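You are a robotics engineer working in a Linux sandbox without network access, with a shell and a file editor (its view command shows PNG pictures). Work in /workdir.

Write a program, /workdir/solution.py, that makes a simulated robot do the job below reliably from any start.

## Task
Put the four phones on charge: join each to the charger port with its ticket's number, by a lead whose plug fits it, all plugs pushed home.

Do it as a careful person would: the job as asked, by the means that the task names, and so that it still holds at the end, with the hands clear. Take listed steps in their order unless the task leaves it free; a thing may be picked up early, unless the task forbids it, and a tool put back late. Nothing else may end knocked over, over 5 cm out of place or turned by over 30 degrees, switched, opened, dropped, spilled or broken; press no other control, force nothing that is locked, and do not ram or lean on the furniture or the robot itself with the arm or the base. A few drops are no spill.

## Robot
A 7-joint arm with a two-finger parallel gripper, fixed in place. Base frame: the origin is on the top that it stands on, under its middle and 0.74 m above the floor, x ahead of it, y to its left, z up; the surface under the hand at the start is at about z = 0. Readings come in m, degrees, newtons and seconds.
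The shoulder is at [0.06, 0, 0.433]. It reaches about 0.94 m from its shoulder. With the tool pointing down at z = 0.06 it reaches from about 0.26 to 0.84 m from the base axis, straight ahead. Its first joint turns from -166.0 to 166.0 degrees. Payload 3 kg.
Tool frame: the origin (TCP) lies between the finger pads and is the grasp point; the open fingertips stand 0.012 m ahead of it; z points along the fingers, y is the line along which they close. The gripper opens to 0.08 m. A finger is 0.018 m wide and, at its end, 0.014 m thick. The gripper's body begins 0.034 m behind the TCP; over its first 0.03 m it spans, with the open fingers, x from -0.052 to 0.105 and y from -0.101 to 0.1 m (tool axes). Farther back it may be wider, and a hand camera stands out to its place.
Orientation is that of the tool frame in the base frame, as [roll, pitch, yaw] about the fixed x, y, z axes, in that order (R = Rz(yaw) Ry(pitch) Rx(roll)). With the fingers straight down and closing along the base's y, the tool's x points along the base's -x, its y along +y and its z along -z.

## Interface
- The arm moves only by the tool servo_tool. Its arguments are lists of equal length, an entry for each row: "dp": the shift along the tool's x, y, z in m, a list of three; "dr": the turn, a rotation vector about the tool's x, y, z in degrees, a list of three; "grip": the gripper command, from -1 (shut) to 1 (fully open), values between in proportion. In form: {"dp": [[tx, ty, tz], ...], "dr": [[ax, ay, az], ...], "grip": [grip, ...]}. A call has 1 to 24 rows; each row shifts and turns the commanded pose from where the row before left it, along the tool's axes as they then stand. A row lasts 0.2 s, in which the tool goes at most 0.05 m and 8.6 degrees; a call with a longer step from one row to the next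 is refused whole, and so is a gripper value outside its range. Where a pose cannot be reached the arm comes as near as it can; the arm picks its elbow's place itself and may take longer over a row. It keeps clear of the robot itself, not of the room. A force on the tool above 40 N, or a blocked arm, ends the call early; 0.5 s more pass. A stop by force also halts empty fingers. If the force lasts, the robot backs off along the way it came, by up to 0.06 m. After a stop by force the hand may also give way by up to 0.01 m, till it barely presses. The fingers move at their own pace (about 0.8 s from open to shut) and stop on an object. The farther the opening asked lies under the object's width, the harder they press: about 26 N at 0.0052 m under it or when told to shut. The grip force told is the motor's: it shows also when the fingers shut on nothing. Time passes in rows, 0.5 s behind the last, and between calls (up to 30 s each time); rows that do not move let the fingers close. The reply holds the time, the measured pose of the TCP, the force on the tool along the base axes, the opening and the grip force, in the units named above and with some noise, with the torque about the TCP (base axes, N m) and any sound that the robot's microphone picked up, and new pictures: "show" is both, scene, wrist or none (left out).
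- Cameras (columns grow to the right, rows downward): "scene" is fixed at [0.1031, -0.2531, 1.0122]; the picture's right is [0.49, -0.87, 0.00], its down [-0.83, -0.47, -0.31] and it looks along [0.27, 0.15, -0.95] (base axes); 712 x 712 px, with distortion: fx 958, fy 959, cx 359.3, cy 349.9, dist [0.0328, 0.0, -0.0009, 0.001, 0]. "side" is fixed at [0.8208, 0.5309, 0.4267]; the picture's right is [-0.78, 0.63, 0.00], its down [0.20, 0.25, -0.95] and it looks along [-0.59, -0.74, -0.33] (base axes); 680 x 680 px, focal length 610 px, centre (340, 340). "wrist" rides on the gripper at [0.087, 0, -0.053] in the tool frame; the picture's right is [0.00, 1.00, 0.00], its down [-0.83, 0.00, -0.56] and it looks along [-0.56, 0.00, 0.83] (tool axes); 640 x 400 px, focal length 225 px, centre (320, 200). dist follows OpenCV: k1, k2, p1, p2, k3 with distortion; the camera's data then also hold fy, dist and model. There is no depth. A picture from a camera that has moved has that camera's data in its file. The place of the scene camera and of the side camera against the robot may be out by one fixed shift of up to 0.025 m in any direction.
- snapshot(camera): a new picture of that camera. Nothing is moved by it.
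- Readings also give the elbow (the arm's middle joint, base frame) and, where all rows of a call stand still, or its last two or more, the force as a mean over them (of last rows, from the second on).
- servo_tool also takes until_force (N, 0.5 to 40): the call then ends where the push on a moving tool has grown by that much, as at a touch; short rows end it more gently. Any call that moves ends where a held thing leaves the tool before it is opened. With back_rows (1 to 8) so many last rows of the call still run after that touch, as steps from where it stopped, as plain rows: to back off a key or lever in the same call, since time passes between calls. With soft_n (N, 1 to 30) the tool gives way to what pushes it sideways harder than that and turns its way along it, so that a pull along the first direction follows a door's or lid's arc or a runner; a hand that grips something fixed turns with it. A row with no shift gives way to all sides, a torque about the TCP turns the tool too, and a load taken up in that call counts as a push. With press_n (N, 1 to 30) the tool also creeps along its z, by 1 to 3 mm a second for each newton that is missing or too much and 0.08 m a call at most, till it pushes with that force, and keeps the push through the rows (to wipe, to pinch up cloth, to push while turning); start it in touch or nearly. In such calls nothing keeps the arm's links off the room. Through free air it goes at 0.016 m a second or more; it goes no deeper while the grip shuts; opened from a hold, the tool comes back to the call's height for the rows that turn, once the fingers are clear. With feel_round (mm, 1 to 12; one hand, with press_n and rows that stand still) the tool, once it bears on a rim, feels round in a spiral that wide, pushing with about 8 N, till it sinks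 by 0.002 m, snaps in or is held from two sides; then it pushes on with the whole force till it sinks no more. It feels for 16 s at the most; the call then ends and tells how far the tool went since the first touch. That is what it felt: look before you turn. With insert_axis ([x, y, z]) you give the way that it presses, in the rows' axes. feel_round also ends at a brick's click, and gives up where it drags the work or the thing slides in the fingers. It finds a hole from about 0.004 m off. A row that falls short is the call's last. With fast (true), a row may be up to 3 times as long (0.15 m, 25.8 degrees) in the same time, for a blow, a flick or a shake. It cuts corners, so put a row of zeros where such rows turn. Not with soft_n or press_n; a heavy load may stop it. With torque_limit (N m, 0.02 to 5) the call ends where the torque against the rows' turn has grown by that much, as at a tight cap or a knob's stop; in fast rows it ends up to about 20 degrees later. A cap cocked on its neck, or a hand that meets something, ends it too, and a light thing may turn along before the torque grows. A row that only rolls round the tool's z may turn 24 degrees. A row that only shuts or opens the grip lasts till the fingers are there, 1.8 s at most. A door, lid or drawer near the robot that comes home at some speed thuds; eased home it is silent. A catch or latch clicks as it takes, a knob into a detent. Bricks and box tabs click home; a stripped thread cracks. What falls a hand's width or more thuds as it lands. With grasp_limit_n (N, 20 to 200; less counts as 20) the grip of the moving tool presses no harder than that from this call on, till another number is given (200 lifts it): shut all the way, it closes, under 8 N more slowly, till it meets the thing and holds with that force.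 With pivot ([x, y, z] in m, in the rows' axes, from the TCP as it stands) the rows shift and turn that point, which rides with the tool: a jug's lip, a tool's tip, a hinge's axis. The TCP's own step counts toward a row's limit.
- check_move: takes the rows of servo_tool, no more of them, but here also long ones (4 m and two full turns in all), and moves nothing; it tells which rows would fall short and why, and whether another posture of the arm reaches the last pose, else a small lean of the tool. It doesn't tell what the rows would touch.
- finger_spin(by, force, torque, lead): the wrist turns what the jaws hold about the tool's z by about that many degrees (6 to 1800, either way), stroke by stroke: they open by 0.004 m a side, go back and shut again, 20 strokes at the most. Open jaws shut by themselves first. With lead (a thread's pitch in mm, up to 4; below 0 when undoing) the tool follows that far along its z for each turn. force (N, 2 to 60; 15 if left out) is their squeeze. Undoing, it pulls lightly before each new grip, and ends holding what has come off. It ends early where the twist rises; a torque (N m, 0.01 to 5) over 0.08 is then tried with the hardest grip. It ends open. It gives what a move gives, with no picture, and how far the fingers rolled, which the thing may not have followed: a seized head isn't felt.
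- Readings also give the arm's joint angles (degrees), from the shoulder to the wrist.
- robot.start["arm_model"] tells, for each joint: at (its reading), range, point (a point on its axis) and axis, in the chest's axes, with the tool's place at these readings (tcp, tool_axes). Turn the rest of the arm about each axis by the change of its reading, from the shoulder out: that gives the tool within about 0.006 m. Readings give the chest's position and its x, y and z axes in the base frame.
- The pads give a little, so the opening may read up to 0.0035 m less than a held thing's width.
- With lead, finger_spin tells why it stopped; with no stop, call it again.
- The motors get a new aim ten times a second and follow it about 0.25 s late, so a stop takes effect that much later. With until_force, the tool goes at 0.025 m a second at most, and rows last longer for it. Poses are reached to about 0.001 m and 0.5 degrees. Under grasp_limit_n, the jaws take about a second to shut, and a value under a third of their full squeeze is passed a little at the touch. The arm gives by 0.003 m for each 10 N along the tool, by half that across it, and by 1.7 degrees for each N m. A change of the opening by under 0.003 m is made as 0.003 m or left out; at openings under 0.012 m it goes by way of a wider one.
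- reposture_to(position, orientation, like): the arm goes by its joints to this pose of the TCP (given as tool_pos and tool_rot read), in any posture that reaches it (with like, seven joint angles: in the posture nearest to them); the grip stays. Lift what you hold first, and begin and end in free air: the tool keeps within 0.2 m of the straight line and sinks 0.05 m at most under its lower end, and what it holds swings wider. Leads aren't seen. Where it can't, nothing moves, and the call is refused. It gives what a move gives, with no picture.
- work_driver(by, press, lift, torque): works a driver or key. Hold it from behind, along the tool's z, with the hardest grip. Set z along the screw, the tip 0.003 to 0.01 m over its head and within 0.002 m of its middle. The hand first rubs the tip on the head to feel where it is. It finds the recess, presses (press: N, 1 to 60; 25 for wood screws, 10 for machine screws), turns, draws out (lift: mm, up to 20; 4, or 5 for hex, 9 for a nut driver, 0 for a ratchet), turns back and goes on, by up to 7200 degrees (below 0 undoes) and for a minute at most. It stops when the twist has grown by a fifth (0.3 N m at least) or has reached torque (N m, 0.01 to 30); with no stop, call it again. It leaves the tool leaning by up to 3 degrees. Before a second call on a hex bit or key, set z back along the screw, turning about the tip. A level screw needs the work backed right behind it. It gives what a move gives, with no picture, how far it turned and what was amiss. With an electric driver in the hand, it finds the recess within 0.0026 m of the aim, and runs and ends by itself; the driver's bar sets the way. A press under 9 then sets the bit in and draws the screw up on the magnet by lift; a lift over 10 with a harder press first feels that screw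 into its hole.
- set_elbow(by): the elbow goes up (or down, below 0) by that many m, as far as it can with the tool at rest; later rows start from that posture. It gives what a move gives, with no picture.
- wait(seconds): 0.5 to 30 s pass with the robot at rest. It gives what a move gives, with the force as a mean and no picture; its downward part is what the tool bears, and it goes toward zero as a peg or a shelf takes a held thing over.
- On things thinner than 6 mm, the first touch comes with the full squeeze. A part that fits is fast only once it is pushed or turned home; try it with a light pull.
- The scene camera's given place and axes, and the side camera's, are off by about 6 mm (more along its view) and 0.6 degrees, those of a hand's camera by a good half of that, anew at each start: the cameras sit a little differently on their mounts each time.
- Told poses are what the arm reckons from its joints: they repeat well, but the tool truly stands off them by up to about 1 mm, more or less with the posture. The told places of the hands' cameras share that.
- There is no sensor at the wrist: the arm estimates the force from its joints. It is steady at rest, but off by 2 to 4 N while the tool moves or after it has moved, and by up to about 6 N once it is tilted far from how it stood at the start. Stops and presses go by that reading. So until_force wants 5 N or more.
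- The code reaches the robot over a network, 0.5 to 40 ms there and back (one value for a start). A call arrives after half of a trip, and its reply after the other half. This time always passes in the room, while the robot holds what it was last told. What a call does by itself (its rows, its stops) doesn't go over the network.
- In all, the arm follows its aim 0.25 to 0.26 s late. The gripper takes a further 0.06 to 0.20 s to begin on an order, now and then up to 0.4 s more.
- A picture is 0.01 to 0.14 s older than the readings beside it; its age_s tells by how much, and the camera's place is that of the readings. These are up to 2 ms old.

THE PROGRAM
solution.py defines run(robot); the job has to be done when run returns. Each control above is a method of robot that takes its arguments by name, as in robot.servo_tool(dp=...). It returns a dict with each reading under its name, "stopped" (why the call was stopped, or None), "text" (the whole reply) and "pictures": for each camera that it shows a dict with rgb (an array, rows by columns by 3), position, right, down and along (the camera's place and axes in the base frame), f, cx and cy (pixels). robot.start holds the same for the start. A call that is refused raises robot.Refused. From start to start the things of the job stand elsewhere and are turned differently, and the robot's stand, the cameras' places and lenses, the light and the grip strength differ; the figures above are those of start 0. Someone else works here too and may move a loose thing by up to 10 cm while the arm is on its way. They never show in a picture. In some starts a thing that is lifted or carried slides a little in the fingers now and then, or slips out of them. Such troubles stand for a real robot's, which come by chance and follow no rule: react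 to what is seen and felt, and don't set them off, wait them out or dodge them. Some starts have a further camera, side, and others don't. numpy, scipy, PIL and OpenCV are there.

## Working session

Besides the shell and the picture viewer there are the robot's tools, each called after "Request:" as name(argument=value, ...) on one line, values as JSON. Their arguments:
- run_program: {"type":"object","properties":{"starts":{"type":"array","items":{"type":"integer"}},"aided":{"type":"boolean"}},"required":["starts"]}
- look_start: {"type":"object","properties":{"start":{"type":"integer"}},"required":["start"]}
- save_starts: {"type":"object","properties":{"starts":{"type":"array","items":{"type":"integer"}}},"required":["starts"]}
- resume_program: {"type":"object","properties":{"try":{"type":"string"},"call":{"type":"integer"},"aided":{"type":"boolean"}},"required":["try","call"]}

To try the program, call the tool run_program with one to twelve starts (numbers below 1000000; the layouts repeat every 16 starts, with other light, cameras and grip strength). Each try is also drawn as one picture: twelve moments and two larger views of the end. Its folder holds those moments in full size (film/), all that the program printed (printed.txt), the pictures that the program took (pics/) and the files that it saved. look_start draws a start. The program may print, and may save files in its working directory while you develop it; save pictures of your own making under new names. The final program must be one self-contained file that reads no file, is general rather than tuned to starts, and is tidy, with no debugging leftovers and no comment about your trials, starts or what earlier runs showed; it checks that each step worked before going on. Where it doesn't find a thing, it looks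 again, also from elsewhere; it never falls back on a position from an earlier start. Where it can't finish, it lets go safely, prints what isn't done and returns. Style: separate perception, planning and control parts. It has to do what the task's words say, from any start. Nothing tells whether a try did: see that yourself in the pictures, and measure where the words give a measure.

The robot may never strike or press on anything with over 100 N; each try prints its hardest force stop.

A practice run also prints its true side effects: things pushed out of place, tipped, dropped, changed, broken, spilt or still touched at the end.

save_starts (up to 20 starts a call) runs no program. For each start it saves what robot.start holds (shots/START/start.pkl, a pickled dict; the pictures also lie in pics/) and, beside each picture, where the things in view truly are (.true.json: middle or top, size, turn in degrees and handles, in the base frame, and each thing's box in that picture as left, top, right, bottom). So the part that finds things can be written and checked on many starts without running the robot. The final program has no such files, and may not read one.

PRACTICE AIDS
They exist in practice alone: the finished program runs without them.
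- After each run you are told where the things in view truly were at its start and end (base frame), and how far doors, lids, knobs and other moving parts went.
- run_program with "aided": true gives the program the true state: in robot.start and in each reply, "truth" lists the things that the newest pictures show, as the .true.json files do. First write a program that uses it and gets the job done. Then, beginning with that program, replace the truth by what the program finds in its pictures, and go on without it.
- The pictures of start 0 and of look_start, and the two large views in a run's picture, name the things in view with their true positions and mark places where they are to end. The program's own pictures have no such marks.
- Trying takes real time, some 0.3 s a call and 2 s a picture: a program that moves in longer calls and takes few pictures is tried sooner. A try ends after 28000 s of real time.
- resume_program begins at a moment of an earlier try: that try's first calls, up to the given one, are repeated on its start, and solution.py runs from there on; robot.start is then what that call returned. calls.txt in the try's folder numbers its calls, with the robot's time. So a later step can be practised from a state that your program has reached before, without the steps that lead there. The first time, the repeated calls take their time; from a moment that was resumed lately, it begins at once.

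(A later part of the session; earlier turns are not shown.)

```bash
cd /workdir; cat src/a_geometry.py src/b_camera.py src/g_arm.py
```

```text
"""Put four phones on charge: join each to the charger port with its ticket's number.

Parts: geometry and the sizes of things, perception, planning, control, and the job itself.
Lengths are in metres and angles in degrees unless a name says otherwise.
"""
import itertools
from dataclasses import dataclass, field
from functools import cached_property

import cv2
import numpy as np
from scipy import ndimage
from scipy.optimize import least_squares, linear_sum_assignment
from scipy.spatial.transform import Rotation
from scipy.special import expit

# ======================================================================================
# Geometry and the sizes of things
# ======================================================================================

X, Y, Z = np.eye(3)

# Rack frame: x along the rack, y out of the sockets, z up; origin on the mat, under the
# middle of the charger's face.
PORT_X = (0.051, 0.017, -0.017, -0.051)
PORT_Z = 0.0385
LABEL_Y, LABEL_Z, LABEL_HALF = -0.0224, 0.064, (0.0139, 0.01615)
CRADLES = ((0.197, -0.1027), (0.118, -0.0835), (-0.118, -0.0835), (-0.197, -0.1027))
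TICKET_Z, TICKET_HALF = 0.042, (0.01755, 0.0166)
SOCKET_Z = 0.035


@dataclass(frozen=True)
class Kind:
    """A kind of plug. Its frame: origin on the shoulder where the tip leaves the body, x to the tip."""
    name: str
    width: float
    thickness: float
    tip_length: float
    tip_width: float
    tip_thickness: float

    def on_edge(self):
        return Kind(self.name, self.thickness, self.width, self.tip_length, self.tip_thickness, self.tip_width)


WIDE = Kind("wide", 0.016, 0.008, 0.009, 0.012, 0.0045)
FLAT = Kind("flat", 0.012, 0.008, 0.0065, 0.0083, 0.0026)
ROUND = Kind("round", 0.009, 0.009, 0.014, 0.003, 0.003)
KINDS = (FLAT, WIDE, ROUND)
BODY_LENGTH, TAIL_LENGTH = 0.022, 0.032
CORD_WIDTH, CORD_LENGTH, CORD_STEP = 0.0036, 0.38, 0.005

# The hand, in the tool frame.
FULL_OPENING = 0.08
CAMERA_AT = np.array([0.087, 0.0, -0.053])
FINGER = np.array([(side * x, y, z) for side in (-1, 1) for x, y, z in (
    (0.009, 0.0, 0.012), (0.009, 0.013, 0.012), (0.009, 0.0, -0.009), (0.0105, 0.025, -0.034),
    (0.0105, 0.002, -0.034))])
PAD_CORNERS = np.array([(0.0057, side * 0.0502, 0.0098) for side in (-1, 1)])
PALM_EDGE = np.array([0.018, 0.0, -0.034])


def unit(v):
    return np.asarray(v, float) / np.linalg.norm(v)


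def turn(axis, degrees):
    return Rotation.from_rotvec(unit(axis) * np.radians(degrees)).as_matrix()


def heading_of(v):
    return float(np.degrees(np.arctan2(v[1], v[0])))


def wrap(degrees):
    return (degrees + 180.0) % 360.0 - 180.0


@dataclass
class Pose:
    """A frame: its origin p and its axes R (as columns)."""
    p: np.ndarray
    R: np.ndarray

    def __call__(self, points):
        return np.asarray(points, float) @ self.R.T + self.p

    def __mul__(self, other):
        return Pose(self(other.p), self.R @ other.R)

    def inverse(self):
        return Pose(-self.R.T @ self.p, self.R.T)

    def shifted(self, by):
        return Pose(self.p + by, self.R)

    def nudged(self, change):
        """Shifted by change[:3] and turned by change[3:] (radians), along its own axes."""
        return self * Pose(np.asarray(change[:3], float), Rotation.from_rotvec(change[3:]).as_matrix())


def level_pose(p, heading):
    return Pose(np.asarray(p, float), turn(Z, heading))


def hand_axes(heading, lean=0.0, roll=0.0):
    """Tool axes for fingers down and the camera toward heading, leaning back and rolled."""
    return turn(Z, heading) @ turn(X, roll) @ np.diag([1.0, -1.0, -1.0]) @ turn(Y, lean)


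def wrist_turn(pose):
    """How far the camera is turned from facing the robot, which is the middle of the wrist's range."""
    return wrap(heading_of(np.cross(Z, pose.R[:, 1])) - heading_of(pose.p) - 180.0)


def by_the_front(start, goal):
    """The goal, behind a waypoint if the short way round would pass the end of the wrist's range."""
    swing = wrist_turn(goal) - wrist_turn(start)
    if abs(swing) < 130:
        return [goal]
    middle = (start.p + goal.p) / 2
    middle[2] = max(start.p[2], goal.p[2])
    return [Pose(middle, hand_axes(heading_of(middle) + 180.0 + wrist_turn(start) + swing / 2, 15.0)), goal]


def camera_pose(at, heading, lean):
    """The tool pose that puts the hand camera at a point."""
    axes = hand_axes(heading, lean)
    return Pose(np.asarray(at, float) - axes @ CAMERA_AT, axes)



# ======================================================================================
# Perception: pictures
# ======================================================================================

class View:
    """A picture and its camera; mount is the correction to the camera's told pose."""

    def __init__(self, picture, tool=None, opening=None, mount=None):
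        self.rgb = np.asarray(picture["rgb"], np.float32)[..., :3]
        u, _, vt = np.linalg.svd(np.array([picture["right"], picture["down"], picture["along"]], float).T)
        self.told = Pose(np.array(picture["position"], float), u @ vt)
        self.pose = self.told if mount is None else self.told.nudged(mount)
        self.focal = np.array([picture["f"], picture.get("fy", picture["f"])], float)
        self.centre = np.array([picture["cx"], picture["cy"]], float)
        self.k1 = float(picture.get("dist", [0.0])[0])
        self.tool, self.opening = tool, opening

    def project(self, points, pose=None):
        pose = pose or self.pose
        q = (np.asarray(points, float) - pose.p) @ pose.R
        q = q[..., :2] / np.maximum(q[..., 2:], 1e-3)
        return q * (1 + self.k1 * (q * q).sum(-1, keepdims=True)) * self.focal + self.centre

    def rays(self, pixels):
        q = (np.asarray(pixels, float) - self.centre) / self.focal
        q = q / (1 + self.k1 * (q * q).sum(-1, keepdims=True))
        return np.concatenate([q, np.ones_like(q[..., :1])], -1) @ self.pose.R.T

    def on_level(self, pixels, z):
        """Where the rays of these pixels meet the height z."""
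        ray = self.rays(pixels)
        return self.pose.p + ray * (z - self.pose.p[2]) / np.minimum(ray[..., 2:], -1e-3)

    def inside(self, pixels, margin=2.0):
        size = np.array(self.rgb.shape[1::-1]) - 1
        return np.all((pixels >= margin) & (pixels <= size - margin), -1)

    @cached_property
    def open_ground(self):
        """1 where the picture shows the room, 0 where it shows the hand."""
        mask = np.ones(self.rgb.shape[:2], np.float32)
        if self.tool is not None:
            for side in (-1, 1):
                corners = (FINGER + Y * self.opening / 2) * (1, side, 1)
                outline = cv2.convexHull(np.round(self.project(self.tool(corners))).astype(np.int32))
                cv2.fillConvexPoly(mask, outline, 0.0)
            mask[int(self.project(self.tool(PALM_EDGE))[1]):] = 0.0
            mask = cv2.erode(mask, np.ones((7, 7), np.uint8))
        return mask

    def shows(self, points):
        pixels = self.project(points)
        ahead = (points - self.pose.p) @ self.pose.R[:, 2] > 0.02
        return ahead & self.inside(pixels) & (sample_image(self.open_ground, pixels) > 0.5)

    def sample(self, points, image=None):
        return sample_image(self.rgb if image is None else image, self.project(points))


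def sample_image(image, pixels):
    """The image's values at an array of (column, row) places."""
    flat = np.asarray(pixels, np.float32).reshape(-1, pixels.shape[-2] if pixels.ndim > 1 else 1, 2)
    values = cv2.remap(image, flat[..., 0], flat[..., 1], cv2.INTER_LINEAR, borderMode=cv2.BORDER_REPLICATE)
    return values.reshape(pixels.shape[:-1] + image.shape[2:])


def plane_grid(centre, right, down, half, step):
    """Points of a picture laid on a plane."""
    u, v = (np.arange(-round(h / step), round(h / step) + 1) * step for h in half)
    return centre + u[None, :, None] * right + v[:, None, None] * down


# ======================================================================================
# Control: the arm
# ======================================================================================

class Arm:
    """Straight moves, the fingers and pictures. aim is the commanded pose, from which the robot's rows count."""

    def __init__(self, robot):
        self.robot, self.reading = robot, robot.start
        self.aim, self.gap, self.mount = self.pose, FULL_OPENING, np.zeros(6)

    @property
    def pose(self):
        axes = Rotation.from_euler("xyz", self.reading["tool_rot"], degrees=True).as_matrix()
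        return Pose(np.array(self.reading["tool_pos"], float), axes)

    @property
    def opening(self):
        return self.reading["gripper_width"]

    def rows(self, goals, step, swing):
        rows, start = [], self.aim
        for goal in goals:
            for end in by_the_front(start, goal):
                change = Rotation.from_matrix(start.R.T @ end.R).as_rotvec()
                shift = end.p - start.p
                count = int(np.ceil(max(1, np.linalg.norm(shift) / step, np.degrees(np.linalg.norm(change)) / swing)))
                for k in range(count):
                    axes = start.R @ Rotation.from_rotvec(change * k / count).as_matrix()
                    rows.append(np.append(axes.T @ shift, np.degrees(change)) / count)
                start = end
        return rows

    def arguments(self, rows):
        return dict(dp=[row[:3].tolist() for row in rows], dr=[row[3:].tolist() for row in rows],
                    grip=[float(np.clip(2 * self.gap / FULL_OPENING - 1, -1, 1))] * len(rows))

    def can_reach(self, *goals):
        rows = self.rows(goals, 0.05, 8.5)
        for stretch in (2, 4, 8):
            if len(rows) > 24:
                rows = self.rows(goals, 0.05 * stretch, 8.5 * stretch)
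        try:
            return "every row is in reach" in self.robot.check_move(**self.arguments(rows))["text"]
        except self.robot.Refused:
            return False

    def move(self, *goals, step=0.04, swing=8.0, rest=0, **options):
        """Goes through the goals in straight lines; tells whether it got to the last one."""
        rows = self.rows(goals, step, swing) + [np.zeros(6)] * rest
        for first in range(0, len(rows), 24):
            self.reading = self.robot.servo_tool(**self.arguments(rows[first:first + 24]), **options)
            if self.reading["stopped"]:
                break
        error = goals[-1].inverse() * self.pose
        twist = Rotation.from_matrix(error.R).as_rotvec()
        arrived = not self.reading["stopped"] and np.linalg.norm(error.p) < 0.005 and np.linalg.norm(twist) < 0.035
        # The hand stops a little off its aim at random, so a reading corrects the reckoning only in part.
        trust = 1.0 if not arrived else 0.7 if np.linalg.norm(self.aim.p - goals[-1].p) > 0.04 else 0.25
        self.aim = goals[-1].nudged(trust * np.append(error.p, twist))
        return arrived

    def shift(self, by, **options):
        return self.move(self.aim.shifted(by), **options)

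    def push(self, way, force, step=0.002):
        """Goes along way until the force has grown by that much; tells whether it did."""
        start, axis = self.aim, unit(way)
        self.shift(way, step=step, until_force=force)
        touched = bool(self.reading["stopped"])
        self.aim = start.shifted(axis * ((self.pose.p - start.p) @ axis) if touched else way)
        return touched

    def set_fingers(self, gap):
        self.gap = gap
        self.reading = self.robot.servo_tool(**self.arguments([np.zeros(6)]))

    def heard(self, sound):
        return sound in str(self.reading.get("heard"))

    def look(self):
        picture = self.robot.snapshot(camera="wrist")["pictures"]["wrist"]
        return View(picture, self.pose, self.opening, self.mount)
```

```bash
cd /workdir; cat src/d_plugs.py
```

```text
# ======================================================================================
# Perception: plugs and cords
# ======================================================================================

def mat_hue(views, rack):
    """log(blue / red) of the mat under this light, as the hand camera sees it."""
    grid = rack(plane_grid(np.array([0.0, 0.13, 0.0]), X, Y, (0.25, 0.1), 0.004))
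    colours = np.concatenate([view.sample(grid)[view.shows(grid)] for view in views])
    return float(np.median(np.log((colours[:, 2] + 3) / (colours[:, 0] + 3))))


class MatView:
    """A view of the blue mat: its colours over the mat's, and how far a lead covers each pixel."""

    def __init__(self, view, hue):
        self.view = view
        rgb = cv2.GaussianBlur(view.rgb, (0, 0), 0.5) + 3
        smooth = cv2.GaussianBlur(rgb, (0, 0), 1.0)
        likeness = np.clip((np.log(smooth[..., 2] / smooth[..., 0]) - hue + 0.27) / 0.12, 0, 1)
        sunk = smooth[..., 1] < 0.7 * cv2.morphologyEx(smooth[..., 1], cv2.MORPH_CLOSE, np.ones((13, 13)))
        weight = cv2.erode((likeness * view.open_ground * ~sunk).astype(np.float32), np.ones((3, 3))) + 1e-6
        layers = np.dstack([rgb * weight[..., None], weight])
        total = sum(share * cv2.GaussianBlur(layers, (0, 0), sigma) for sigma, share in ((3.5, 1.0), (14, 0.08)))
        self.tint = rgb / (total[..., :3] / total[..., 3:])
        cover = 1 - (self.tint[..., 2] - 0.67 * self.tint[..., 0]) / 0.33
        self.cover = cover / np.maximum(cv2.dilate(cover, np.ones((5, 5))), 1.0)

    def foreign(self, colour, colours):
        """1 on and right beside the leads that have another of the colours than this one."""
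        gaps = np.linalg.norm(colour_of(self.tint)[..., None, :] - np.vstack([colour, *colours]), axis=-1)
        core = (self.cover > 0.6) & (gaps.min(-1) < gaps[..., 0] - 0.8)
        core = cv2.morphologyEx(core.astype(np.float32), cv2.MORPH_OPEN, np.ones((2, 2)))
        return cv2.dilate(core, cv2.getStructuringElement(cv2.MORPH_ELLIPSE, (5, 5)))


def colour_of(tint):
    """Lightness and hue, scaled so that sightings of one lead lie within about SAME_COLOUR."""
    return np.stack([np.sqrt(tint[..., 1]) / 0.1, np.arcsinh(10 * np.log(tint[..., 2] / tint[..., 1])) / 0.25], -1)


SAME_COLOUR = 2.6


@dataclass
class Plug:
    """A plug as seen: quality is the share of the picture around it that its outline explains."""
    kind: Kind
    pose: Pose
    colour: np.ndarray = None
    quality: float = 0.0

    @property
    def middle(self):
        return self.pose(-X * BODY_LENGTH / 2)


def plug_outline(kind, x, y, slope_x=0.0, slope_y=0.0):
    """How far rays pass outside the tip and outside the rest; they cross the plug's level at x, y."""
    def part(rear, front, width, thickness):
        rounded = np.where(width == thickness, width, 0.4 * np.minimum(width, thickness))
        seen = width + rounded * (np.sqrt(1 + slope_y ** 2) - 1) + (thickness - rounded) * np.abs(slope_y)
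        side = np.abs(y) - seen / 2
        end = np.maximum(rear - x, x - front) - 0.4 * thickness * np.abs(slope_x)
        return np.maximum(side, end)

    relief = np.interp(x, (-TAIL_LENGTH - 0.002, -TAIL_LENGTH, -BODY_LENGTH), (CORD_WIDTH, 0.0045, 0.006))
    rest = np.minimum(part(-BODY_LENGTH, 0.0, kind.width, kind.thickness), part(-1.0, -0.01, relief, relief))
    return part(-0.005, kind.tip_length, kind.tip_width, kind.tip_thickness), rest


def fit_plug(mat, foreign, kind, guess):
    """The lying plug near the guess whose outline fits best; foreign marks what may lie around it."""
    view = mat.view
    box = view.project(guess([(x, y, 0) for x in (-0.046, 0.03) for y in (-0.015, 0.015)]))
    low, high = np.floor(box.min(0)).astype(int), np.ceil(box.max(0)).astype(int)
    pixels = np.stack(np.meshgrid(np.arange(max(low[0], 0), min(high[0], view.rgb.shape[1])),
                                  np.arange(max(low[1], 0), min(high[1], view.rgb.shape[0]))), -1).reshape(-1, 2)
    pixel_size = np.linalg.norm(guess.p - view.pose.p) / view.focal[0]

    def crossing(pose):
        ray, eye = rays @ pose.R, pose.inverse()(view.pose.p)
        slope = ray[:, :2] / np.minimum(ray[:, 2:], -0.2)
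        return (*(eye[:2] - slope * eye[2]).T, *slope.T)

    def moved(values):
        return guess * level_pose([0.004 * values[3], 0.004 * values[4], 0.0], 12 * values[5])

    def error(model, rest=0.0):
        gap = model - cover
        return np.where(gap < 0, 1 - 0.75 * strange, 1.0) * gap + 0.18 * strange * rest

    def misfit(values, blur):
        tip, rest = (expit(-1.7 * d / blur) for d in plug_outline(kind, *crossing(moved(values))))
        ground, tip_cover, rest_cover = values[:3] + (0.0, 0.9, 0.85)
        model = ground + (rest_cover - ground) * rest + (tip_cover - ground) * np.maximum(tip - rest, 0)
        return np.concatenate([error(model, rest) / 0.2, values * (10, 10, 10, 3, 3, 3)])

    rays = view.rays(pixels)
    x, y = crossing(guess)[:2]
    keep = (x > -0.046) & (x < 0.03) & (np.abs(y) < 0.014) & (view.open_ground[pixels[:, 1], pixels[:, 0]] > 0)
    if keep.sum() * pixel_size ** 2 < 0.001:
        return Plug(kind, guess)
    (columns, rows), rays = pixels[keep].T, rays[keep]
    cover, strange = mat.cover[rows, columns], foreign[rows, columns]
    values = np.zeros(6)
    for blur in (max(0.0015, pixel_size), pixel_size):
        result = least_squares(misfit, values, loss="soft_l1", args=(blur,), max_nfev=12, ftol=1e-3)
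        values = result.x
    pose = moved(values)
    left, whole = (np.sum(np.minimum(e ** 2, 1.0)) for e in (result.fun[:len(cover)] * 0.2, error(values[0])))
    top = pose(plane_grid(np.array([-0.011, 0.0, 0.003]), X, Y, (0.009, 0.001), 0.001))
    colour = colour_of(np.median(view.sample(top, mat.tint).reshape(-1, 3), 0))
    return Plug(kind, pose, colour, 1 - left / whole)


def plug_templates(kinds, step):
    """For each kind and heading, weights that answer to a plug whose body lies in their middle."""
    offsets = plane_grid(np.zeros(3), X, Y, (0.03, 0.03), step)
    for kind, heading in itertools.product(kinds, range(0, 360, 10)):
        x, y, _ = np.moveaxis(offsets @ turn(Z, heading) - X * BODY_LENGTH / 2, -1, 0)
        gap = np.where(x > -0.04, np.minimum(*plug_outline(kind, x, y)), 1.0)
        zones = (((gap < 0) & (x > 0), 0.15), ((gap < 0) & (x <= -BODY_LENGTH), 0.1),
                 ((gap < 0) & (x <= 0) & (x > -BODY_LENGTH) & (np.abs(y) > 0.002), 0.75),
                 ((gap > 0.002) & (gap < 0.006) & (x > -0.028), -1.0))
        yield heading, sum(zone * share / zone.sum() for zone, share in zones).astype(np.float32)


def is_whole(mat, plug):
    """Whether all of the plug is in sight, with a body as broad as it should be and bare mat near it."""
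    corners = plug.pose([(x, y, 0) for x in (-TAIL_LENGTH, plug.kind.tip_length) for y in (-0.004, 0.004)])
    half, along = plug.kind.width / 2, np.linspace(-0.019, -0.003, 5)
    body, beside = (mat.view.sample(plug.pose([[(x, y, 0) for x in along] for y in asides]), mat.cover)
                    for asides in ((0.0014 - half, 0.0, half - 0.0014), np.outer((-1, 1), (0.012, 0.017, 0.022)).flat))
    return (mat.view.shows(corners).all() and min(body.mean(1).min(), body.mean(0).min()) > 0.42
            and np.mean(beside < 0.4) > 0.3)


def find_plugs(mat, rack, kinds, foreign):
    """The loose plugs of these kinds on the mat under the camera, but for those that are marked as foreign."""
    x, y, height = rack.inverse()(mat.view.pose.p)
    grid = plane_grid(np.array([x, y, 0.004]), X, Y, (0.95 * height, 0.7 * height), 0.001)
    seen = mat.view.shows(rack(grid)) & (grid[..., 1] > 0.005)
    cover = mat.view.sample(rack(grid), np.clip(mat.cover, 0, 1) * (1 - 0.65 * foreign))
    cover = np.where(seen, cover, 0.3).astype(np.float32)
    best, headings = np.zeros_like(cover), np.zeros_like(cover)
    for heading, template in plug_templates(kinds, 0.001):
        score = cv2.filter2D(cover, -1, template) * seen
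        headings[score > best] = heading
        best = np.maximum(best, score)
    plugs = []
    for row, column in np.argwhere((best > 0.33) & (best == ndimage.maximum_filter(best, 15))):
        middle = rack * level_pose(grid[row, column], headings[row, column])
        for options, flips, least in ((kinds[:1], (0,), 0.25), (kinds, (0, 180), 0.5), (kinds, (0,), 0.58)):
            guesses = [middle * level_pose(np.zeros(3), flip) * level_pose(X * BODY_LENGTH / 2, 0) for flip in flips]
            plug = max((fit_plug(mat, foreign, kind, guess) for kind in options for guess in guesses),
                       key=lambda fit: fit.quality)
            middle = Pose(plug.middle, plug.pose.R)
            if plug.quality < least:
                break
        else:
            plugs.append(plug)
    return distinct(plug for plug in plugs if is_whole(mat, plug))


def distinct(plugs):
    """Of several sightings at one place, the best."""
    kept = []
    for plug in sorted(plugs, key=lambda plug: -plug.quality):
        if all(np.linalg.norm(plug.middle - other.middle) > 0.009 for other in kept):
            kept.append(plug)
    return kept


def is_crossed(mat, plug):
    """Whether another lead runs over the part of a plug that would be between the fingers."""
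    top = plug.pose(plane_grid(np.array([-0.017, 0.0, 0.003]), X, Y, (0.011, 0.0015), 0.0005))
    gaps = np.linalg.norm(colour_of(mat.view.sample(top, mat.tint)) - plug.colour, axis=-1)
    return np.mean((gaps > SAME_COLOUR) & (mat.view.sample(top, mat.cover) > 0.6)) > 0.1


def trace_cord(mat, plug, length=0.36):
    """Points on the mat along the cord behind a plug, as far as it can be followed."""
    view, step = mat.view, CORD_STEP
    points = list(view.on_level(view.project(plug.pose([(-TAIL_LENGTH + step, 0, 0), (-TAIL_LENGTH, 0, 0)])), 0.002))
    bends = np.radians(np.arange(-24, 25, 3))[:, None] + np.radians([-14, -7, 0, 7, 14])[:, None, None] * np.arange(4)
    colour = colour_of(np.median(view.sample(plug.pose(-np.linspace(0.026, 0.04, 8)[:, None] * X), mat.tint), 0))
    doubt = 0
    while len(points) * step < length and doubt < 5:
        angles = np.radians(heading_of(points[-1] - points[-2])) + bends.reshape(-1, 4)
        ahead = np.stack([np.cos(angles), np.sin(angles), 0 * angles], -1)
        arcs = points[-1] + np.cumsum(ahead * step, 1)
        middle, left, right = (np.clip(view.sample(arcs + np.cross(Z, ahead) * side, mat.cover), 0, 1)
                               for side in (0.0, 0.0042, -0.0042))
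        alike = np.exp(-np.sum((colour_of(view.sample(arcs, mat.tint)) - colour) ** 2, -1) / SAME_COLOUR ** 2)
        ridge = (middle - (left + right) / 3) * (0.05 + 0.95 * alike) * view.shows(arcs)
        best = np.argmax(ridge @ (1.5, 1.0, 0.8, 0.6) - 0.5 * np.abs(bends.reshape(-1, 4)).mean(1))
        doubt = doubt + 1 if ridge[best, 0] < 0.18 else 0
        points.append(arcs[best, 0])
    return np.array(points[:len(points) - doubt])


def held_roll(view, kind, pose):
    """How far a plug in the fingers is rolled from this pose: the roll at which its cross edges are sharpest."""
    middle, half = kind.tip_length / 2, (kind.tip_width / 2 - 0.001, kind.tip_length / 2 + 0.007)
    grid, shade = plane_grid(np.array([middle, 0.0, 0.001]), Y, X, half, 0.0003), np.log(view.rgb + 15)

    def sharpness(roll):
        profile = view.sample((pose * Pose(np.zeros(3), turn(X, roll)))(grid), shade).mean(1)
        return np.sum(np.diff(profile, axis=0) ** 2)

    return max(np.arange(-45, 45.1, 0.5), key=sharpness)
```

```bash
cd /workdir; cat src/e_plan.py; cat dev.py devlog.py sm.py
```

```text
# ======================================================================================
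# Planning: which plug goes where, and in which order
# ======================================================================================

@dataclass(eq=False)
class Socket:
    """A charger port or a phone's socket. roll is what the hand needs to get there past the robot's plate."""
    name: str
    kind: Kind
    place: np.ndarray
    roll: float = 0.0

    def seat(self, rack):
        """The pose of a plug that is home in it."""
        return rack * level_pose(self.place, -90.0)


@dataclass(eq=False)
class End:
    """One plug of a lead: where it was last seen, where it belongs and where it sits."""
    colour: np.ndarray
    kind: Kind
    seen: Plug = None
    other: "End" = None
    socket: Socket = None
    sits_in: Socket = None
    turns: int = 0
    misses: list = field(default_factory=list)

    def kinds(self):
        """What a loose plug of this lead may look like."""
        kinds = [self.kind] + [self.other.kind] * (self.other.sits_in is None)
        return kinds + [self.kind.on_edge()] * (self.kind is not ROUND)

    def untried(self, grips):
        return [grip for grip in grips if all(np.linalg.norm(grip.hand.p - miss) > 0.009 for miss in self.misses)]


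def sort_into_leads(plugs, kinds):
    """The phone ends of the leads, one for each of the kinds, from sightings; None if a lead is missing."""
    groups = []
    for plug in sorted(distinct(plugs), key=lambda plug: -plug.quality):
        group = min(groups, key=lambda group: np.linalg.norm(group[0].colour - plug.colour), default=None)
        if group is None or np.linalg.norm(group[0].colour - plug.colour) > SAME_COLOUR:
            groups.append([plug])
        elif len(group) == 1 and (group[0].kind is WIDE) != (plug.kind is WIDE):
            group.append(plug)
    groups = sorted(groups, key=lambda group: -sum(plug.quality for plug in group))[:len(kinds)]
    if len(groups) < len(kinds):
        return None
    ends = []
    clash = [[any(plug.kind not in (WIDE, kind) for plug in group) for kind in kinds] for group in groups]
    for row, column in zip(*linear_sum_assignment(clash)):
        if clash[row][column]:
            return None
        colour = np.mean([plug.colour for plug in groups[row]], 0)
        small, wide = (End(colour, kind, next((plug for plug in groups[row] if plug.kind is kind), None))
                       for kind in (kinds[column], WIDE))
        small.other, wide.other = wide, small
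        ends.append(small)
    return ends


def helper_for(phone, phones):
    """A socket of the same kind, in easy reach, that can hold a plug while the hand takes a new grip."""
    return next((other for other in phones if other.kind is phone.kind and other.roll == 0), None)


def share_out(ends, phones, ports, rack):
    """Gives each lead a phone that it fits and that phone's port, and returns all plugs in working order."""
    def along(end):
        return rack.inverse()((end.seen or end.other.seen).middle)[0]

    def cost(end, phone, port):
        crossed = (along(end) - along(end.other)) * (phone.place[0] - port.place[0]) < 0
        return 100 * (end.kind is not phone.kind) + 0.1 * crossed + (along(end) - phone.place[0]) ** 2

    costs = [[cost(end, phone, port) for phone, port in zip(phones, ports)] for end in ends]
    for row, column in zip(*linear_sum_assignment(costs)):
        ends[row].socket, ends[row].other.socket = phones[column], ports[column]
    # The wide plugs in front of the ports go before cords come to lie on them. Then comes the lead
    # that needs a rolled hand, while the helper socket and the neighbouring phone are still free.
    ends = sorted(ends, key=lambda end: abs(along(end.other) - end.other.socket.place[0]))
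    leads = [each for end in sorted(ends, key=lambda end: not end.socket.roll) for each in (end.other, end)]
    return list(dict.fromkeys([end.other for end in ends[:2]] + leads))


class SocketSearch:
    """How likely a socket is at each offset (aside, up) from where the tip expects it."""

    def __init__(self):
        self.offsets = plane_grid(np.zeros(2), X[:2], Y[:2], (0.004, 0.005), 0.0002)
        self.chance = sum(share * np.exp(-0.5 * np.sum((self.offsets / spread) ** 2, -1)) / np.prod(spread)
                          for share, spread in ((0.8, (0.0006, 0.0008)), (0.2, (0.0012, 0.002))))

    def best(self):
        catch = ndimage.gaussian_filter(self.chance, 3)
        return self.offsets[np.unravel_index(catch.argmax(), catch.shape)]

    def missed(self, offset):
        self.chance *= 1 - 0.85 * expit((0.0008 - np.linalg.norm(self.offsets - offset, axis=-1)) / 0.00015)


# ======================================================================================
# Planning: room for the hand, grips, and places on the mat
# ======================================================================================

def box_points(low, high, spacing=0.017):
    axes = [np.linspace(a, b, max(2, int(np.ceil((b - a) / spacing)) + 1)) for a, b in zip(low, high)]
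    return np.array(list(itertools.product(*axes)))


HAND_POINTS = np.vstack([box_points((-0.018, -0.101, -0.09), (0.018, 0.101, -0.034)),
                         box_points((-0.052, -0.02, -0.07), (-0.02, 0.02, -0.034)),
                         box_points((0.07, -0.016, -0.07), (0.105, 0.016, -0.038))])
ROBOT_PLATE = ((-0.3, -0.13, 0.06), (0.14, 0.21, 0.1))
RACK_BOXES = (((-0.245, -0.16, 0.0), (0.245, 0.008, 0.028)), ((-0.24, -0.15, 0.0), (0.24, 0.0, 0.043)),
              ((-0.07, -0.085, 0.0), (0.07, 0.0, 0.065)))
TOUCH_GAP = 0.001
SHOULDER_GAP = 0.005
STIFF_STEPS = 10


def gap_to(points, box):
    return np.linalg.norm(np.maximum(np.maximum(box[0] - points, points - box[1]), 0), axis=1).min()


def has_room(hand, opening, rack, taken, margin=0.003):
    """Whether the hand stands clear of the robot's plate, the mat, the rack and the plugs in it."""
    body = hand(HAND_POINTS)
    finger = np.vstack([FINGER, box_points((-0.009, 0, -0.009), (0.009, 0.014, 0.012), 0.007)]) + Y * opening / 2
    points = rack.inverse()(np.vstack([body, hand(finger), hand(finger * (1, -1, 1))]))
    plugs = [(socket.place - (0.008, 0.0, 0.012), socket.place + (0.008, 0.045, 0.005)) for socket in taken]
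    return (gap_to(body, ROBOT_PLATE) > 0.007 and body[:, 2].min() > 0.011
            and all(gap_to(points, box) > margin for box in (*RACK_BOXES, *plugs)))


def fingertip_drop(lean):
    return 0.012 * np.cos(np.radians(lean)) + 0.009 * abs(np.sin(np.radians(lean)))


def hand_on_mat(point, heading, lean):
    """The hand over a point, with its fingertips just on the mat."""
    return Pose(np.array([point[0], point[1], fingertip_drop(lean)]), hand_axes(heading, lean))


@dataclass
class Grip:
    """A way to take hold of something on the mat; held is the thing's pose in the tool frame."""
    hand: Pose
    opening: float
    lean: float
    cost: float
    held: Pose = None
    along: int = 0


def finger_clutter(mat, point, heading, skew, width, opening):
    """The share of the ground under the two fingers on which some other cord or plug lies."""
    ahead, aside = np.meshgrid(np.arange(-0.011, 0.0111, 0.001), np.arange(0.0, opening / 2 + 0.0155, 0.001))
    shares = []
    for side in (-1, 1):
        offsets = np.stack([ahead, side * aside, 0 * ahead], -1)
        offsets = offsets[np.abs(offsets @ turn(Z, -skew)[:, 1]) > width / 2 + 0.002]
        points = level_pose([point[0], point[1], 0.003], heading)(offsets)
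        shares.append(np.mean(np.where(mat.view.shows(points), mat.view.sample(points, mat.cover) > 0.6, 0.2)))
    return max(shares)


def plug_grips(mat, plug, rack, taken):
    """Grips on a lying plug's body, with the camera toward its tip; the best first."""
    kind, grips = plug.kind, []
    if is_crossed(mat, plug):
        return []
    for lean, skew in itertools.product((8, 20, 32), (0, -14, 14, -28, 28)):
        back = 0.012 * np.sin(np.radians(lean)) + 0.009 * np.cos(np.radians(lean)) + SHOULDER_GAP
        point, heading = plug.pose(-X * back), heading_of(plug.pose.R[:, 0]) + skew
        opening = kind.width + 0.007 + BODY_LENGTH * abs(np.sin(np.radians(skew)))
        hand = hand_on_mat(point, heading, lean)
        clutter = finger_clutter(mat, point, heading, skew, kind.width, opening)
        if clutter < 0.05 and abs(wrist_turn(hand)) < 160 and has_room(hand, opening, rack, taken):
            lying = level_pose([point[0], point[1], kind.thickness / 2], heading) * level_pose(X * back, 0.0)
            grips.append(Grip(hand, opening, lean, lean / 20 + abs(skew) / 14 + 30 * clutter, hand.inverse() * lying))
    return sorted(grips, key=lambda grip: grip.cost)


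def cord_grips(mat, cord, rack, taken):
    """Pinches of a traced cord; the best, near its first point, first."""
    grips = []
    for along in range(2, len(cord) - 1, 2):
        run = heading_of(cord[max(along - 2, 0)] - cord[min(along + 2, len(cord) - 1)])
        for skew in (0, -22, 22, -42, 42):
            opening = 0.013 + 0.02 * abs(np.tan(np.radians(skew)))
            clutter = finger_clutter(mat, cord[along], run + skew, skew, 0.0055, opening)
            for flip, lean in itertools.product((0, 180), (6, 25, -12)) if clutter < 0.05 else ():
                hand = hand_on_mat(cord[along], run + skew + flip, lean)
                if abs(wrist_turn(hand)) < 155 and has_room(hand, opening, rack, taken):
                    cost = along / 10 + abs(skew) / 22 + abs(lean - 6) / 20 + flip / 180 + 30 * clutter
                    grips.append(Grip(hand, opening, lean, cost, along=along))
    return sorted(grips, key=lambda grip: grip.cost)


def tail_grip(roll):
    """The rolled hand's pose, in a plug's frame, for holding it by its round strain relief."""
    axes = hand_axes(0.0, 10.0, roll)
    return Pose(-X * (TAIL_LENGTH - 0.0015) - axes[:, 2] * 0.0065, axes)


class Ground:
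    """What lies where on the mat in front of the rack, as last seen; what wasn't seen counts as covered."""

    STEP = 0.002

    def __init__(self, rack):
        self.rack = rack
        self.grid = plane_grid(np.array([0.02, 0.16, 0.002]), X, Y, (0.4, 0.16), self.STEP)
        self.covered = np.ones(self.grid.shape[:2], bool)

    def update(self, mat):
        points = self.rack(self.grid)
        seen = mat.view.shows(points)
        self.covered[seen] = mat.view.sample(points, cv2.blur(mat.cover, (3, 3)))[seen] > 0.6

    def crowding(self, points):
        """0 where the fingers would come down clear of everything, rising to 1 on top of something."""
        clearance = ndimage.distance_transform_edt(~self.covered) * self.STEP
        cells = (self.rack.inverse()(points) - self.grid[0, 0]) / self.STEP
        return np.clip(1 - ndimage.map_coordinates(clearance, cells.T[1::-1], order=1) / 0.04, 0, 1)

    def awkwardness(self, points):
        """How far places are outside the part of the mat where the hand can take a plug from any side."""
        x, y, _ = self.rack.inverse()(points).T
        return np.max([0 * x, 0.07 - y, y - 0.24, x - 0.3, 0.3 - points[:, 0]], 0)

    def spots(self, anchor, slack):
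        """Places on the mat, within slack of anchor if there is one."""
        spots = self.rack(self.grid[::4, ::4].reshape(-1, 3))
        within = anchor is None or np.linalg.norm(spots - anchor, axis=1) < slack
        return spots[within & (self.awkwardness(spots) < 0.04)]

    def free_spot(self, near, anchor):
        """A clear place close to near for a plug whose other end may be fast at anchor."""
        spots = self.spots(anchor, CORD_LENGTH - 0.11)
        cost = 3 * self.crowding(spots) + 40 * self.awkwardness(spots) + 2 * np.linalg.norm(spots - near, axis=1)
        return spots[np.argmin(cost)]

    def tows(self, chain, swing, anchor, slack):
        """Places to bring the chain's last point to, each with where its first will lie; the best first.

        A short chain keeps its shape and turns by swing; a long one trails.
        """
        spots = self.spots(anchor, slack)
        ways = np.linalg.norm(spots - chain[-1], axis=1)
        spots, ways = (each[(ways > 0.03) & (ways < 0.26)] for each in (spots, ways))
        if len(chain) <= STIFF_STEPS:
            lying = spots + turn(Z, swing) @ (chain[0] - chain[-1])
        else:
            lying = trail(chain, spots)
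        cost = 3 * self.crowding(lying) + self.crowding(spots) + 40 * self.awkwardness(lying) + 7 * ways
        return [(spots[k], lying[k]) for k in np.argsort(cost)[:200:5]]


def trail(chain, goals):
    """Where a chain's first point ends when its last is drawn straight to each of the goals."""
    chains, links = np.repeat(chain[None], len(goals), 0), np.linalg.norm(np.diff(chain, axis=0), axis=1)
    for share in np.linspace(0, 1, 30):
        chains[:, -1] = chain[-1] + (goals - chain[-1]) * share
        for k in range(len(chain) - 2, -1, -1):
            link = chains[:, k] - chains[:, k + 1]
            length = np.linalg.norm(link, axis=1, keepdims=True) + 1e-9
            chains[:, k] = chains[:, k + 1] + link * np.minimum(links[k] / length, 1)
    return chains[:, 0]


_run=run
def _fmt(a):
    if isinstance(a,End): return f'End({a.kind.name},{np.round(a.colour.astype(float)).astype(int).tolist()})'
    if isinstance(a,Socket): return a.name.replace('the phone with ticket','phone')
    if isinstance(a,Plug): return f'Plug({a.kind.name},{np.round(a.middle,4).tolist()},{heading_of(a.pose.R[:,0]):.0f},q{a.quality:.2f})'
    if isinstance(a,Pose): return f'P{np.round(a.p*1000,1).tolist()}'
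    if isinstance(a,Grip): return f'Grip(lean {a.lean},h{heading_of(np.cross(Z,a.hand.R[:,1])):.0f},along {a.along},cost {a.cost:.1f})'
    if isinstance(a,(list,tuple)): return '['+','.join(_fmt(x) for x in a[:8])+']'
    if isinstance(a,(float,np.floating)): return f'{a:.4f}'
    if isinstance(a,MatView): return 'mat'
    return str(a)[:60]
def run(robot):
    r=Logged(robot);state=[]
    def wrapm(name):
        f=getattr(Job,name)
        def g(self,*a):
            if name=='measure_held': self._dbg=None
            old=r.tag;r.tag=name
            if name in('advance','tow','lay_down'): r.pr('>>',name,_fmt(a),'call',r.n,'t',self.arm.reading['time'])
            if name in ('measure_held','plug_in'): r.log.append(('state',name,dict(kind=a[0].kind.name,held=(a[1].p,a[1].R),hue=self.hue,mount=self.arm.mount,rack=(self.rack.p,self.rack.R),seat=a[2].place.copy() if len(a)>2 else None)))
            if name=='advance': r.log.append(('state',name,dict(hue=self.hue,mount=self.arm.mount,rack=(self.rack.p,self.rack.R))))
            out=f(self,*a);r.tag=old
            if name not in('advance','tow','lay_down','carry') or out is False: r.pr('<<',name,_fmt(a) if name in('roll_for','take') else '','=',_fmt(out) if name!='measure_held' else 'roll %.1f'%np.degrees(Rotation.from_matrix(a[1].R.T@out.R).as_rotvec()[0]))
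            return out
        setattr(Job,name,g)
    for n in 'find_rack read_rack find_leads roll_for find touch_mat take lay_down tow carry measure_held plug_in draw_out advance'.split(): wrapm(n)
    try: _run(r)
    finally:
        for _,_,l in r.log:
            for c,p in list((l.get('pictures') or {}).items()):
                if c!='wrist': del l['pictures'][c]
        r.save()
import pickle as _pickle
class Logged:
    def __init__(s,robot):
        s.r=robot;s.start=robot.start;s.Refused=robot.Refused;s.log=[('start','',robot.start)];s.tag='';s.txt=[];s.npic=0;s.n=0
    def pr(s,*a): s.txt.append(' '.join(map(str,a)))
    def __getattr__(s,name):
        f=getattr(s.r,name)
        def call(**k):
            l=f(**k);s.n+=1
            if name=='check_move':
                s.lastcheck=l['text'];return l
            s.log.append((name,s.tag,l))
            if 'tool_pos' in l and name!='snapshot':
                s.pr(s.n,s.tag,'t',l['time'],l['tool_pos'],l['tool_rot'],'F',l['wrist_force'],'w',l['gripper_width'],l.get('heard') or '',(l['stopped'] or '')[:70])
            else: s.pr(s.n,s.tag,name)
            return l
        return call
    def truth(s,name):
        for _,_,l in s.log[::-1]:
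            for t in l.get('truth') or []:
                if t['name']==name: return t
    def save(s):
        _pickle.dump(s.log,open('log.pkl','wb'));open('log.txt','w').write('\n'.join(s.txt)+'\n')
import sys,re
for f in sys.argv[1:]:
    print('==',f);line=''
    for l in open(f'runs/{f}/log.txt'):
        l=l.strip()
        if l.startswith('>> advance'):
            print(line);m=re.match(r'>> advance \[End\((\w+),(.*)\)\] call (\d+) t (.*)',l);line=f'{m[3]} t{float(m[4]):.0f} {m[1]}{m[2]}:'
        elif l.startswith('>>'): line+=' '+l.split()[1].upper()
        elif l.startswith('<< find '): line+=' '+(re.sub(r'.*Plug\(\w+,\[(.*), [\d.]+\],(.*)\)\]',r'(\1 \2)',l) if 'Plug' in l else 'NOTFOUND')
        elif l.startswith('<< take'): line+=' '+re.sub(r'<< take .*Grip\(lean (.*),cost.*= (.*)',r'take[\1]=\2',l)
        elif l.startswith('<< plug_in'): line+=' in='+l.split()[-1]
        elif l.startswith('<< measure_held') and 'roll 0.0' not in l and 'roll -0.0' not in l: line+=' '+l.split('= ')[-1]
        elif l.startswith('<< draw_out'): line+=' out'+('=None' if 'None' in l else '')
        elif l.startswith('<< carry'): line+=' carry=False'
        elif l.startswith('<< roll_for') and '0.0000' not in l.split()[-1][:6]: line+=' '+l[3:]
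        elif 'passed its limit' in l or 'blocked' in l: line+=' !!FORCE(%s %s)'%tuple(l.split()[:2])
        elif (' pop' in l and 'draw_out' not in l) or 'thud' in l: line+=' !!SOUND(%s)'%' '.join(l.split()[:2]+l.split()[-1:])
        elif 'left the' in l or 'slid' in l: line+=' !!SLIP(%s)'%l.split()[0]
    print(line)
```

```bash
cd /workdir; python3 sm.py 013_start48 013_start53 013_start56 | cut -c1-260
```

```text
== 013_start48
 roll_for [phone 2] = -22.0000
29 t20 wide[11, -4]: (0.4348, -0.1481 -148,q0.98) take[8,h-148,along 0]=0.0008 in=True
57 t63 wide[14, -6]: (0.4683, -0.1921 -111,q0.97) take[8,h-111,along 0]=0.0012 in=True
81 t96 wide[10, -12]: (0.266, -0.0236 -115,q0.99) take[8,h-115,along 0]=0.0009 in=True
107 t127 flat[10, -12]: NOTFOUND TOW take[6,h179,along 2]=0.0007
167 t153 flat[10, -12]: (0.2391, -0.0335 171,q0.98) take[20,h-175,along 0]=0.0011 roll -18.0 in=False LAY_DOWN
225 t231 flat[10, -12]: (0.5519, -0.2627 -88,q0.96) take[8,h-88,along 0]=0.0010 roll -10.0 in=True
250 t262 flat[10, -12]: out in=True
266 t288 round[11, -4]: (0.3934, -0.0812 -115,q0.87) TOW take[6,h36,along 44]=0.0000
281 t312 round[11, -4]: (0.3641, -0.0667 143,q0.65) TOW take[6,h159,along 10]=0.0000
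302 t338 round[11, -4]: (0.3858, -0.1693 145,q0.84) TOW take[6,h166,along 8]=0.0000
316 t357 round[11, -4]: (0.5164, -0.2668 -98,q0.84) take[8,h-98,along 0]=0.0012 in=True
340 t386 flat[14, -6]: (0.5218, -0.2107 -93,q0.88) TOW
498 t386 flat[14, -6]: (0.5221, -0.211 -93,q0.89) TOW
656 t386 flat[14, -6]: (0.522, -0.2109 -93,q0.88) TOW
814 t386 flat[14, -6]: (0.5221, -0.2109 -93,q0.89) TOW
972 t386 flat[14, -6]: (0.5221, -0.211 -93,q0.88) TOW
1130 t386 flat[14, -6]: (0.522, -0.211 -93,q0.89) TOW
1288 t386 flat[14, -6]: (0.5221, -0.2108 -93,q0.90) TOW
1446 t386 flat[14, -6]: (0.5221, -0.2109 -93,q0.89) TOW
1604 t386 flat[14, -6]: (0.522, -0.2109 -93,q0.88) TOW
1762 t386 flat[14, -6]: (0.5221, -0.2108 -93,q0.89) TOW
1920 t386 wide[7, -4]: NOTFOUND TOW NOTFOUND
2004 t386 wide[7, -4]: NOTFOUND TOW NOTFOUND
2088 t386 wide[7, -4]: NOTFOUND TOW NOTFOUND
2172 t386 wide[7, -4]: NOTFOUND TOW NOTFOUND
2256 t386 wide[7, -4]: NOTFOUND TOW NOTFOUND
2340 t386 wide[7, -4]: NOTFOUND TOW NOTFOUND
2424 t386 wide[7, -4]: NOTFOUND TOW NOTFOUND
2508 t386 wide[7, -4]: NOTFOUND TOW NOTFOUND
2592 t386 wide[7, -4]: NOTFOUND TOW NOTFOUND
2676 t386 wide[7, -4]: NOTFOUND TOW NOTFOUND
2760 t386 round[7, -4]: NOTFOUND TOW NOTFOUND
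2844 t386 round[7, -4]: NOTFOUND TOW NOTFOUND
2928 t386 round[7, -4]: NOTFOUND TOW NOTFOUND
3012 t386 round[7, -4]: NOTFOUND TOW NOTFOUND
3096 t386 round[7, -4]: NOTFOUND TOW NOTFOUND
3180 t386 round[7, -4]: NOTFOUND TOW NOTFOUND
3264 t386 round[7, -4]: NOTFOUND TOW NOTFOUND
3348 t386 round[7, -4]: NOTFOUND TOW NOTFOUND
3432 t386 round[7, -4]: NOTFOUND TOW NOTFOUND
3516 t386 round[7, -4]: NOTFOUND TOW NOTFOUND
== 013_start53
 roll_for [phone 2] = -22.0000
47 t81 wide[14, -6]: (0.4376, 0.0692 -118,q0.97) !!FORCE(57 touch_mat) take[8,h-118,along 0]=0.0007 in=True
71 t119 wide[11, -4]: (0.3132, -0.0176 -92,q0.95) take[8,h-92,along 0]=0.0009 in=True
95 t146 wide[11, -12]: (0.3007, 0.0435 -90,q0.99) take[8,h-90,along 0]=0.0012 in=True
119 t176 flat[11, -12]: (0.2457, 0.0406 -109,q0.97) TOW take[6,h-125,along 18]=None
132 t192 flat[11, -12]: (0.246, 0.0407 -113,q0.97) TOW take[-12,h-177,along 20]=0.0000
147 t213 flat[11, -12]: (0.2985, 0.0843 -173,q0.98) take[8,h-173,along 0]=0.0009 in=True
171 t248 flat[11, -12]: out in=True
188 t271 flat[14, -6]: (0.4886, 0.0305 -130,q0.97) take[8,h-130,along 0]=0.0014 in=True
212 t302 round[11, -4]: (0.3677, 0.0238 -103,q0.95) take[8,h-103,along 0]=0.0012 in=True
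239 t334 wide[7, -5]: NOTFOUND TOW NOTFOUND
320 t360 wide[7, -5]: NOTFOUND TOW NOTFOUND
395 t388 wide[7, -5]: NOTFOUND TOW NOTFOUND
470 t416 wide[7, -5]: NOTFOUND TOW NOTFOUND
551 t448 wide[7, -5]: NOTFOUND TOW NOTFOUND
635 t477 wide[7, -5]: NOTFOUND TOW NOTFOUND
713 t504 wide[7, -5]: NOTFOUND TOW NOTFOUND
791 t532 wide[7, -5]: NOTFOUND TOW NOTFOUND
869 t562 wide[7, -5]: NOTFOUND TOW NOTFOUND
947 t591 wide[7, -5]: NOTFOUND TOW NOTFOUND
1025 t616 round[7, -5]: NOTFOUND TOW NOTFOUND
1103 t633 round[7, -5]: NOTFOUND TOW NOTFOUND
1181 t658 round[7, -5]: NOTFOUND TOW NOTFOUND
1259 t683 round[7, -5]: NOTFOUND TOW NOTFOUND
1337 t709 round[7, -5]: NOTFOUND TOW NOTFOUND
1415 t735 round[7, -5]: NOTFOUND TOW NOTFOUND
1493 t762 round[7, -5]: NOTFOUND TOW NOTFOUND
1571 t787 round[7, -5]: NOTFOUND TOW NOTFOUND
1649 t813 round[7, -5]: NOTFOUND TOW NOTFOUND
1733 t838 round[7, -5]: NOTFOUND TOW NOTFOUND
== 013_start56
 roll_for [phone 2] = -22.0000
29 t18 wide[14, -6]: (0.4179, -0.1093 -165,q0.97) take[8,h-165,along 0]=0.0010 in=True
53 t59 wide[11, -4]: (0.3784, -0.0757 -118,q0.98) take[8,h-118,along 0]=0.0008 in=True
84 t95 wide[10, -12]: (0.2468, 0.028 -115,q0.99) take[8,h-115,along 0]=0.0008 in=True
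108 t127 flat[10, -12]: (0.1986, 0.0465 168,q0.98) TOW take[6,h164,along 10]=-0.0001
123 t149 flat[10, -12]: (0.2851, -0.0367 152,q0.98) take[8,h166,along 0]=0.0011 roll 9.0 in=False LAY_DOWN
187 t240 flat[10, -12]: (0.5046, -0.2735 -91,q0.98) take[8,h-91,along 0]=0.0008 in=True
211 t270 flat[10, -12]: out in=True
227 t296 flat[14, -6]: (0.4335, -0.1642 -166,q0.79) take[8,h-166,along 0]=0.0011 in=True
251 t324 round[11, -4]: (0.3279, -0.049 -119,q0.95) take[8,h-119,along 0]=0.0007 in=True
275 t352 wide[7, -4]: NOTFOUND TOW NOTFOUND
371 t352 wide[7, -4]: NOTFOUND TOW NOTFOUND
461 t352 wide[7, -4]: NOTFOUND TOW NOTFOUND
551 t352 wide[7, -4]: NOTFOUND TOW NOTFOUND
635 t352 wide[7, -4]: NOTFOUND TOW NOTFOUND
719 t352 wide[7, -4]: NOTFOUND TOW NOTFOUND
809 t352 wide[7, -4]: NOTFOUND TOW NOTFOUND
893 t352 wide[7, -4]: NOTFOUND TOW NOTFOUND
977 t352 wide[7, -4]: NOTFOUND TOW NOTFOUND
1067 t352 wide[7, -4]: NOTFOUND TOW NOTFOUND
1151 t352 round[7, -4]: NOTFOUND TOW NOTFOUND
1235 t352 round[7, -4]: NOTFOUND TOW NOTFOUND
1319 t352 round[7, -4]: NOTFOUND TOW NOTFOUND
1403 t352 round[7, -4]: NOTFOUND TOW NOTFOUND
1493 t352 round[7, -4]: NOTFOUND TOW NOTFOUND
1577 t352 round[7, -4]: NOTFOUND TOW NOTFOUND
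1661 t352 round[7, -4]: NOTFOUND TOW NOTFOUND
1745 t352 round[7, -4]: NOTFOUND TOW NOTFOUND
1835 t352 round[7, -4]: NOTFOUND TOW NOTFOUND
1919 t352 round[7, -4]: NOTFOUND TOW NOTFOUND
```

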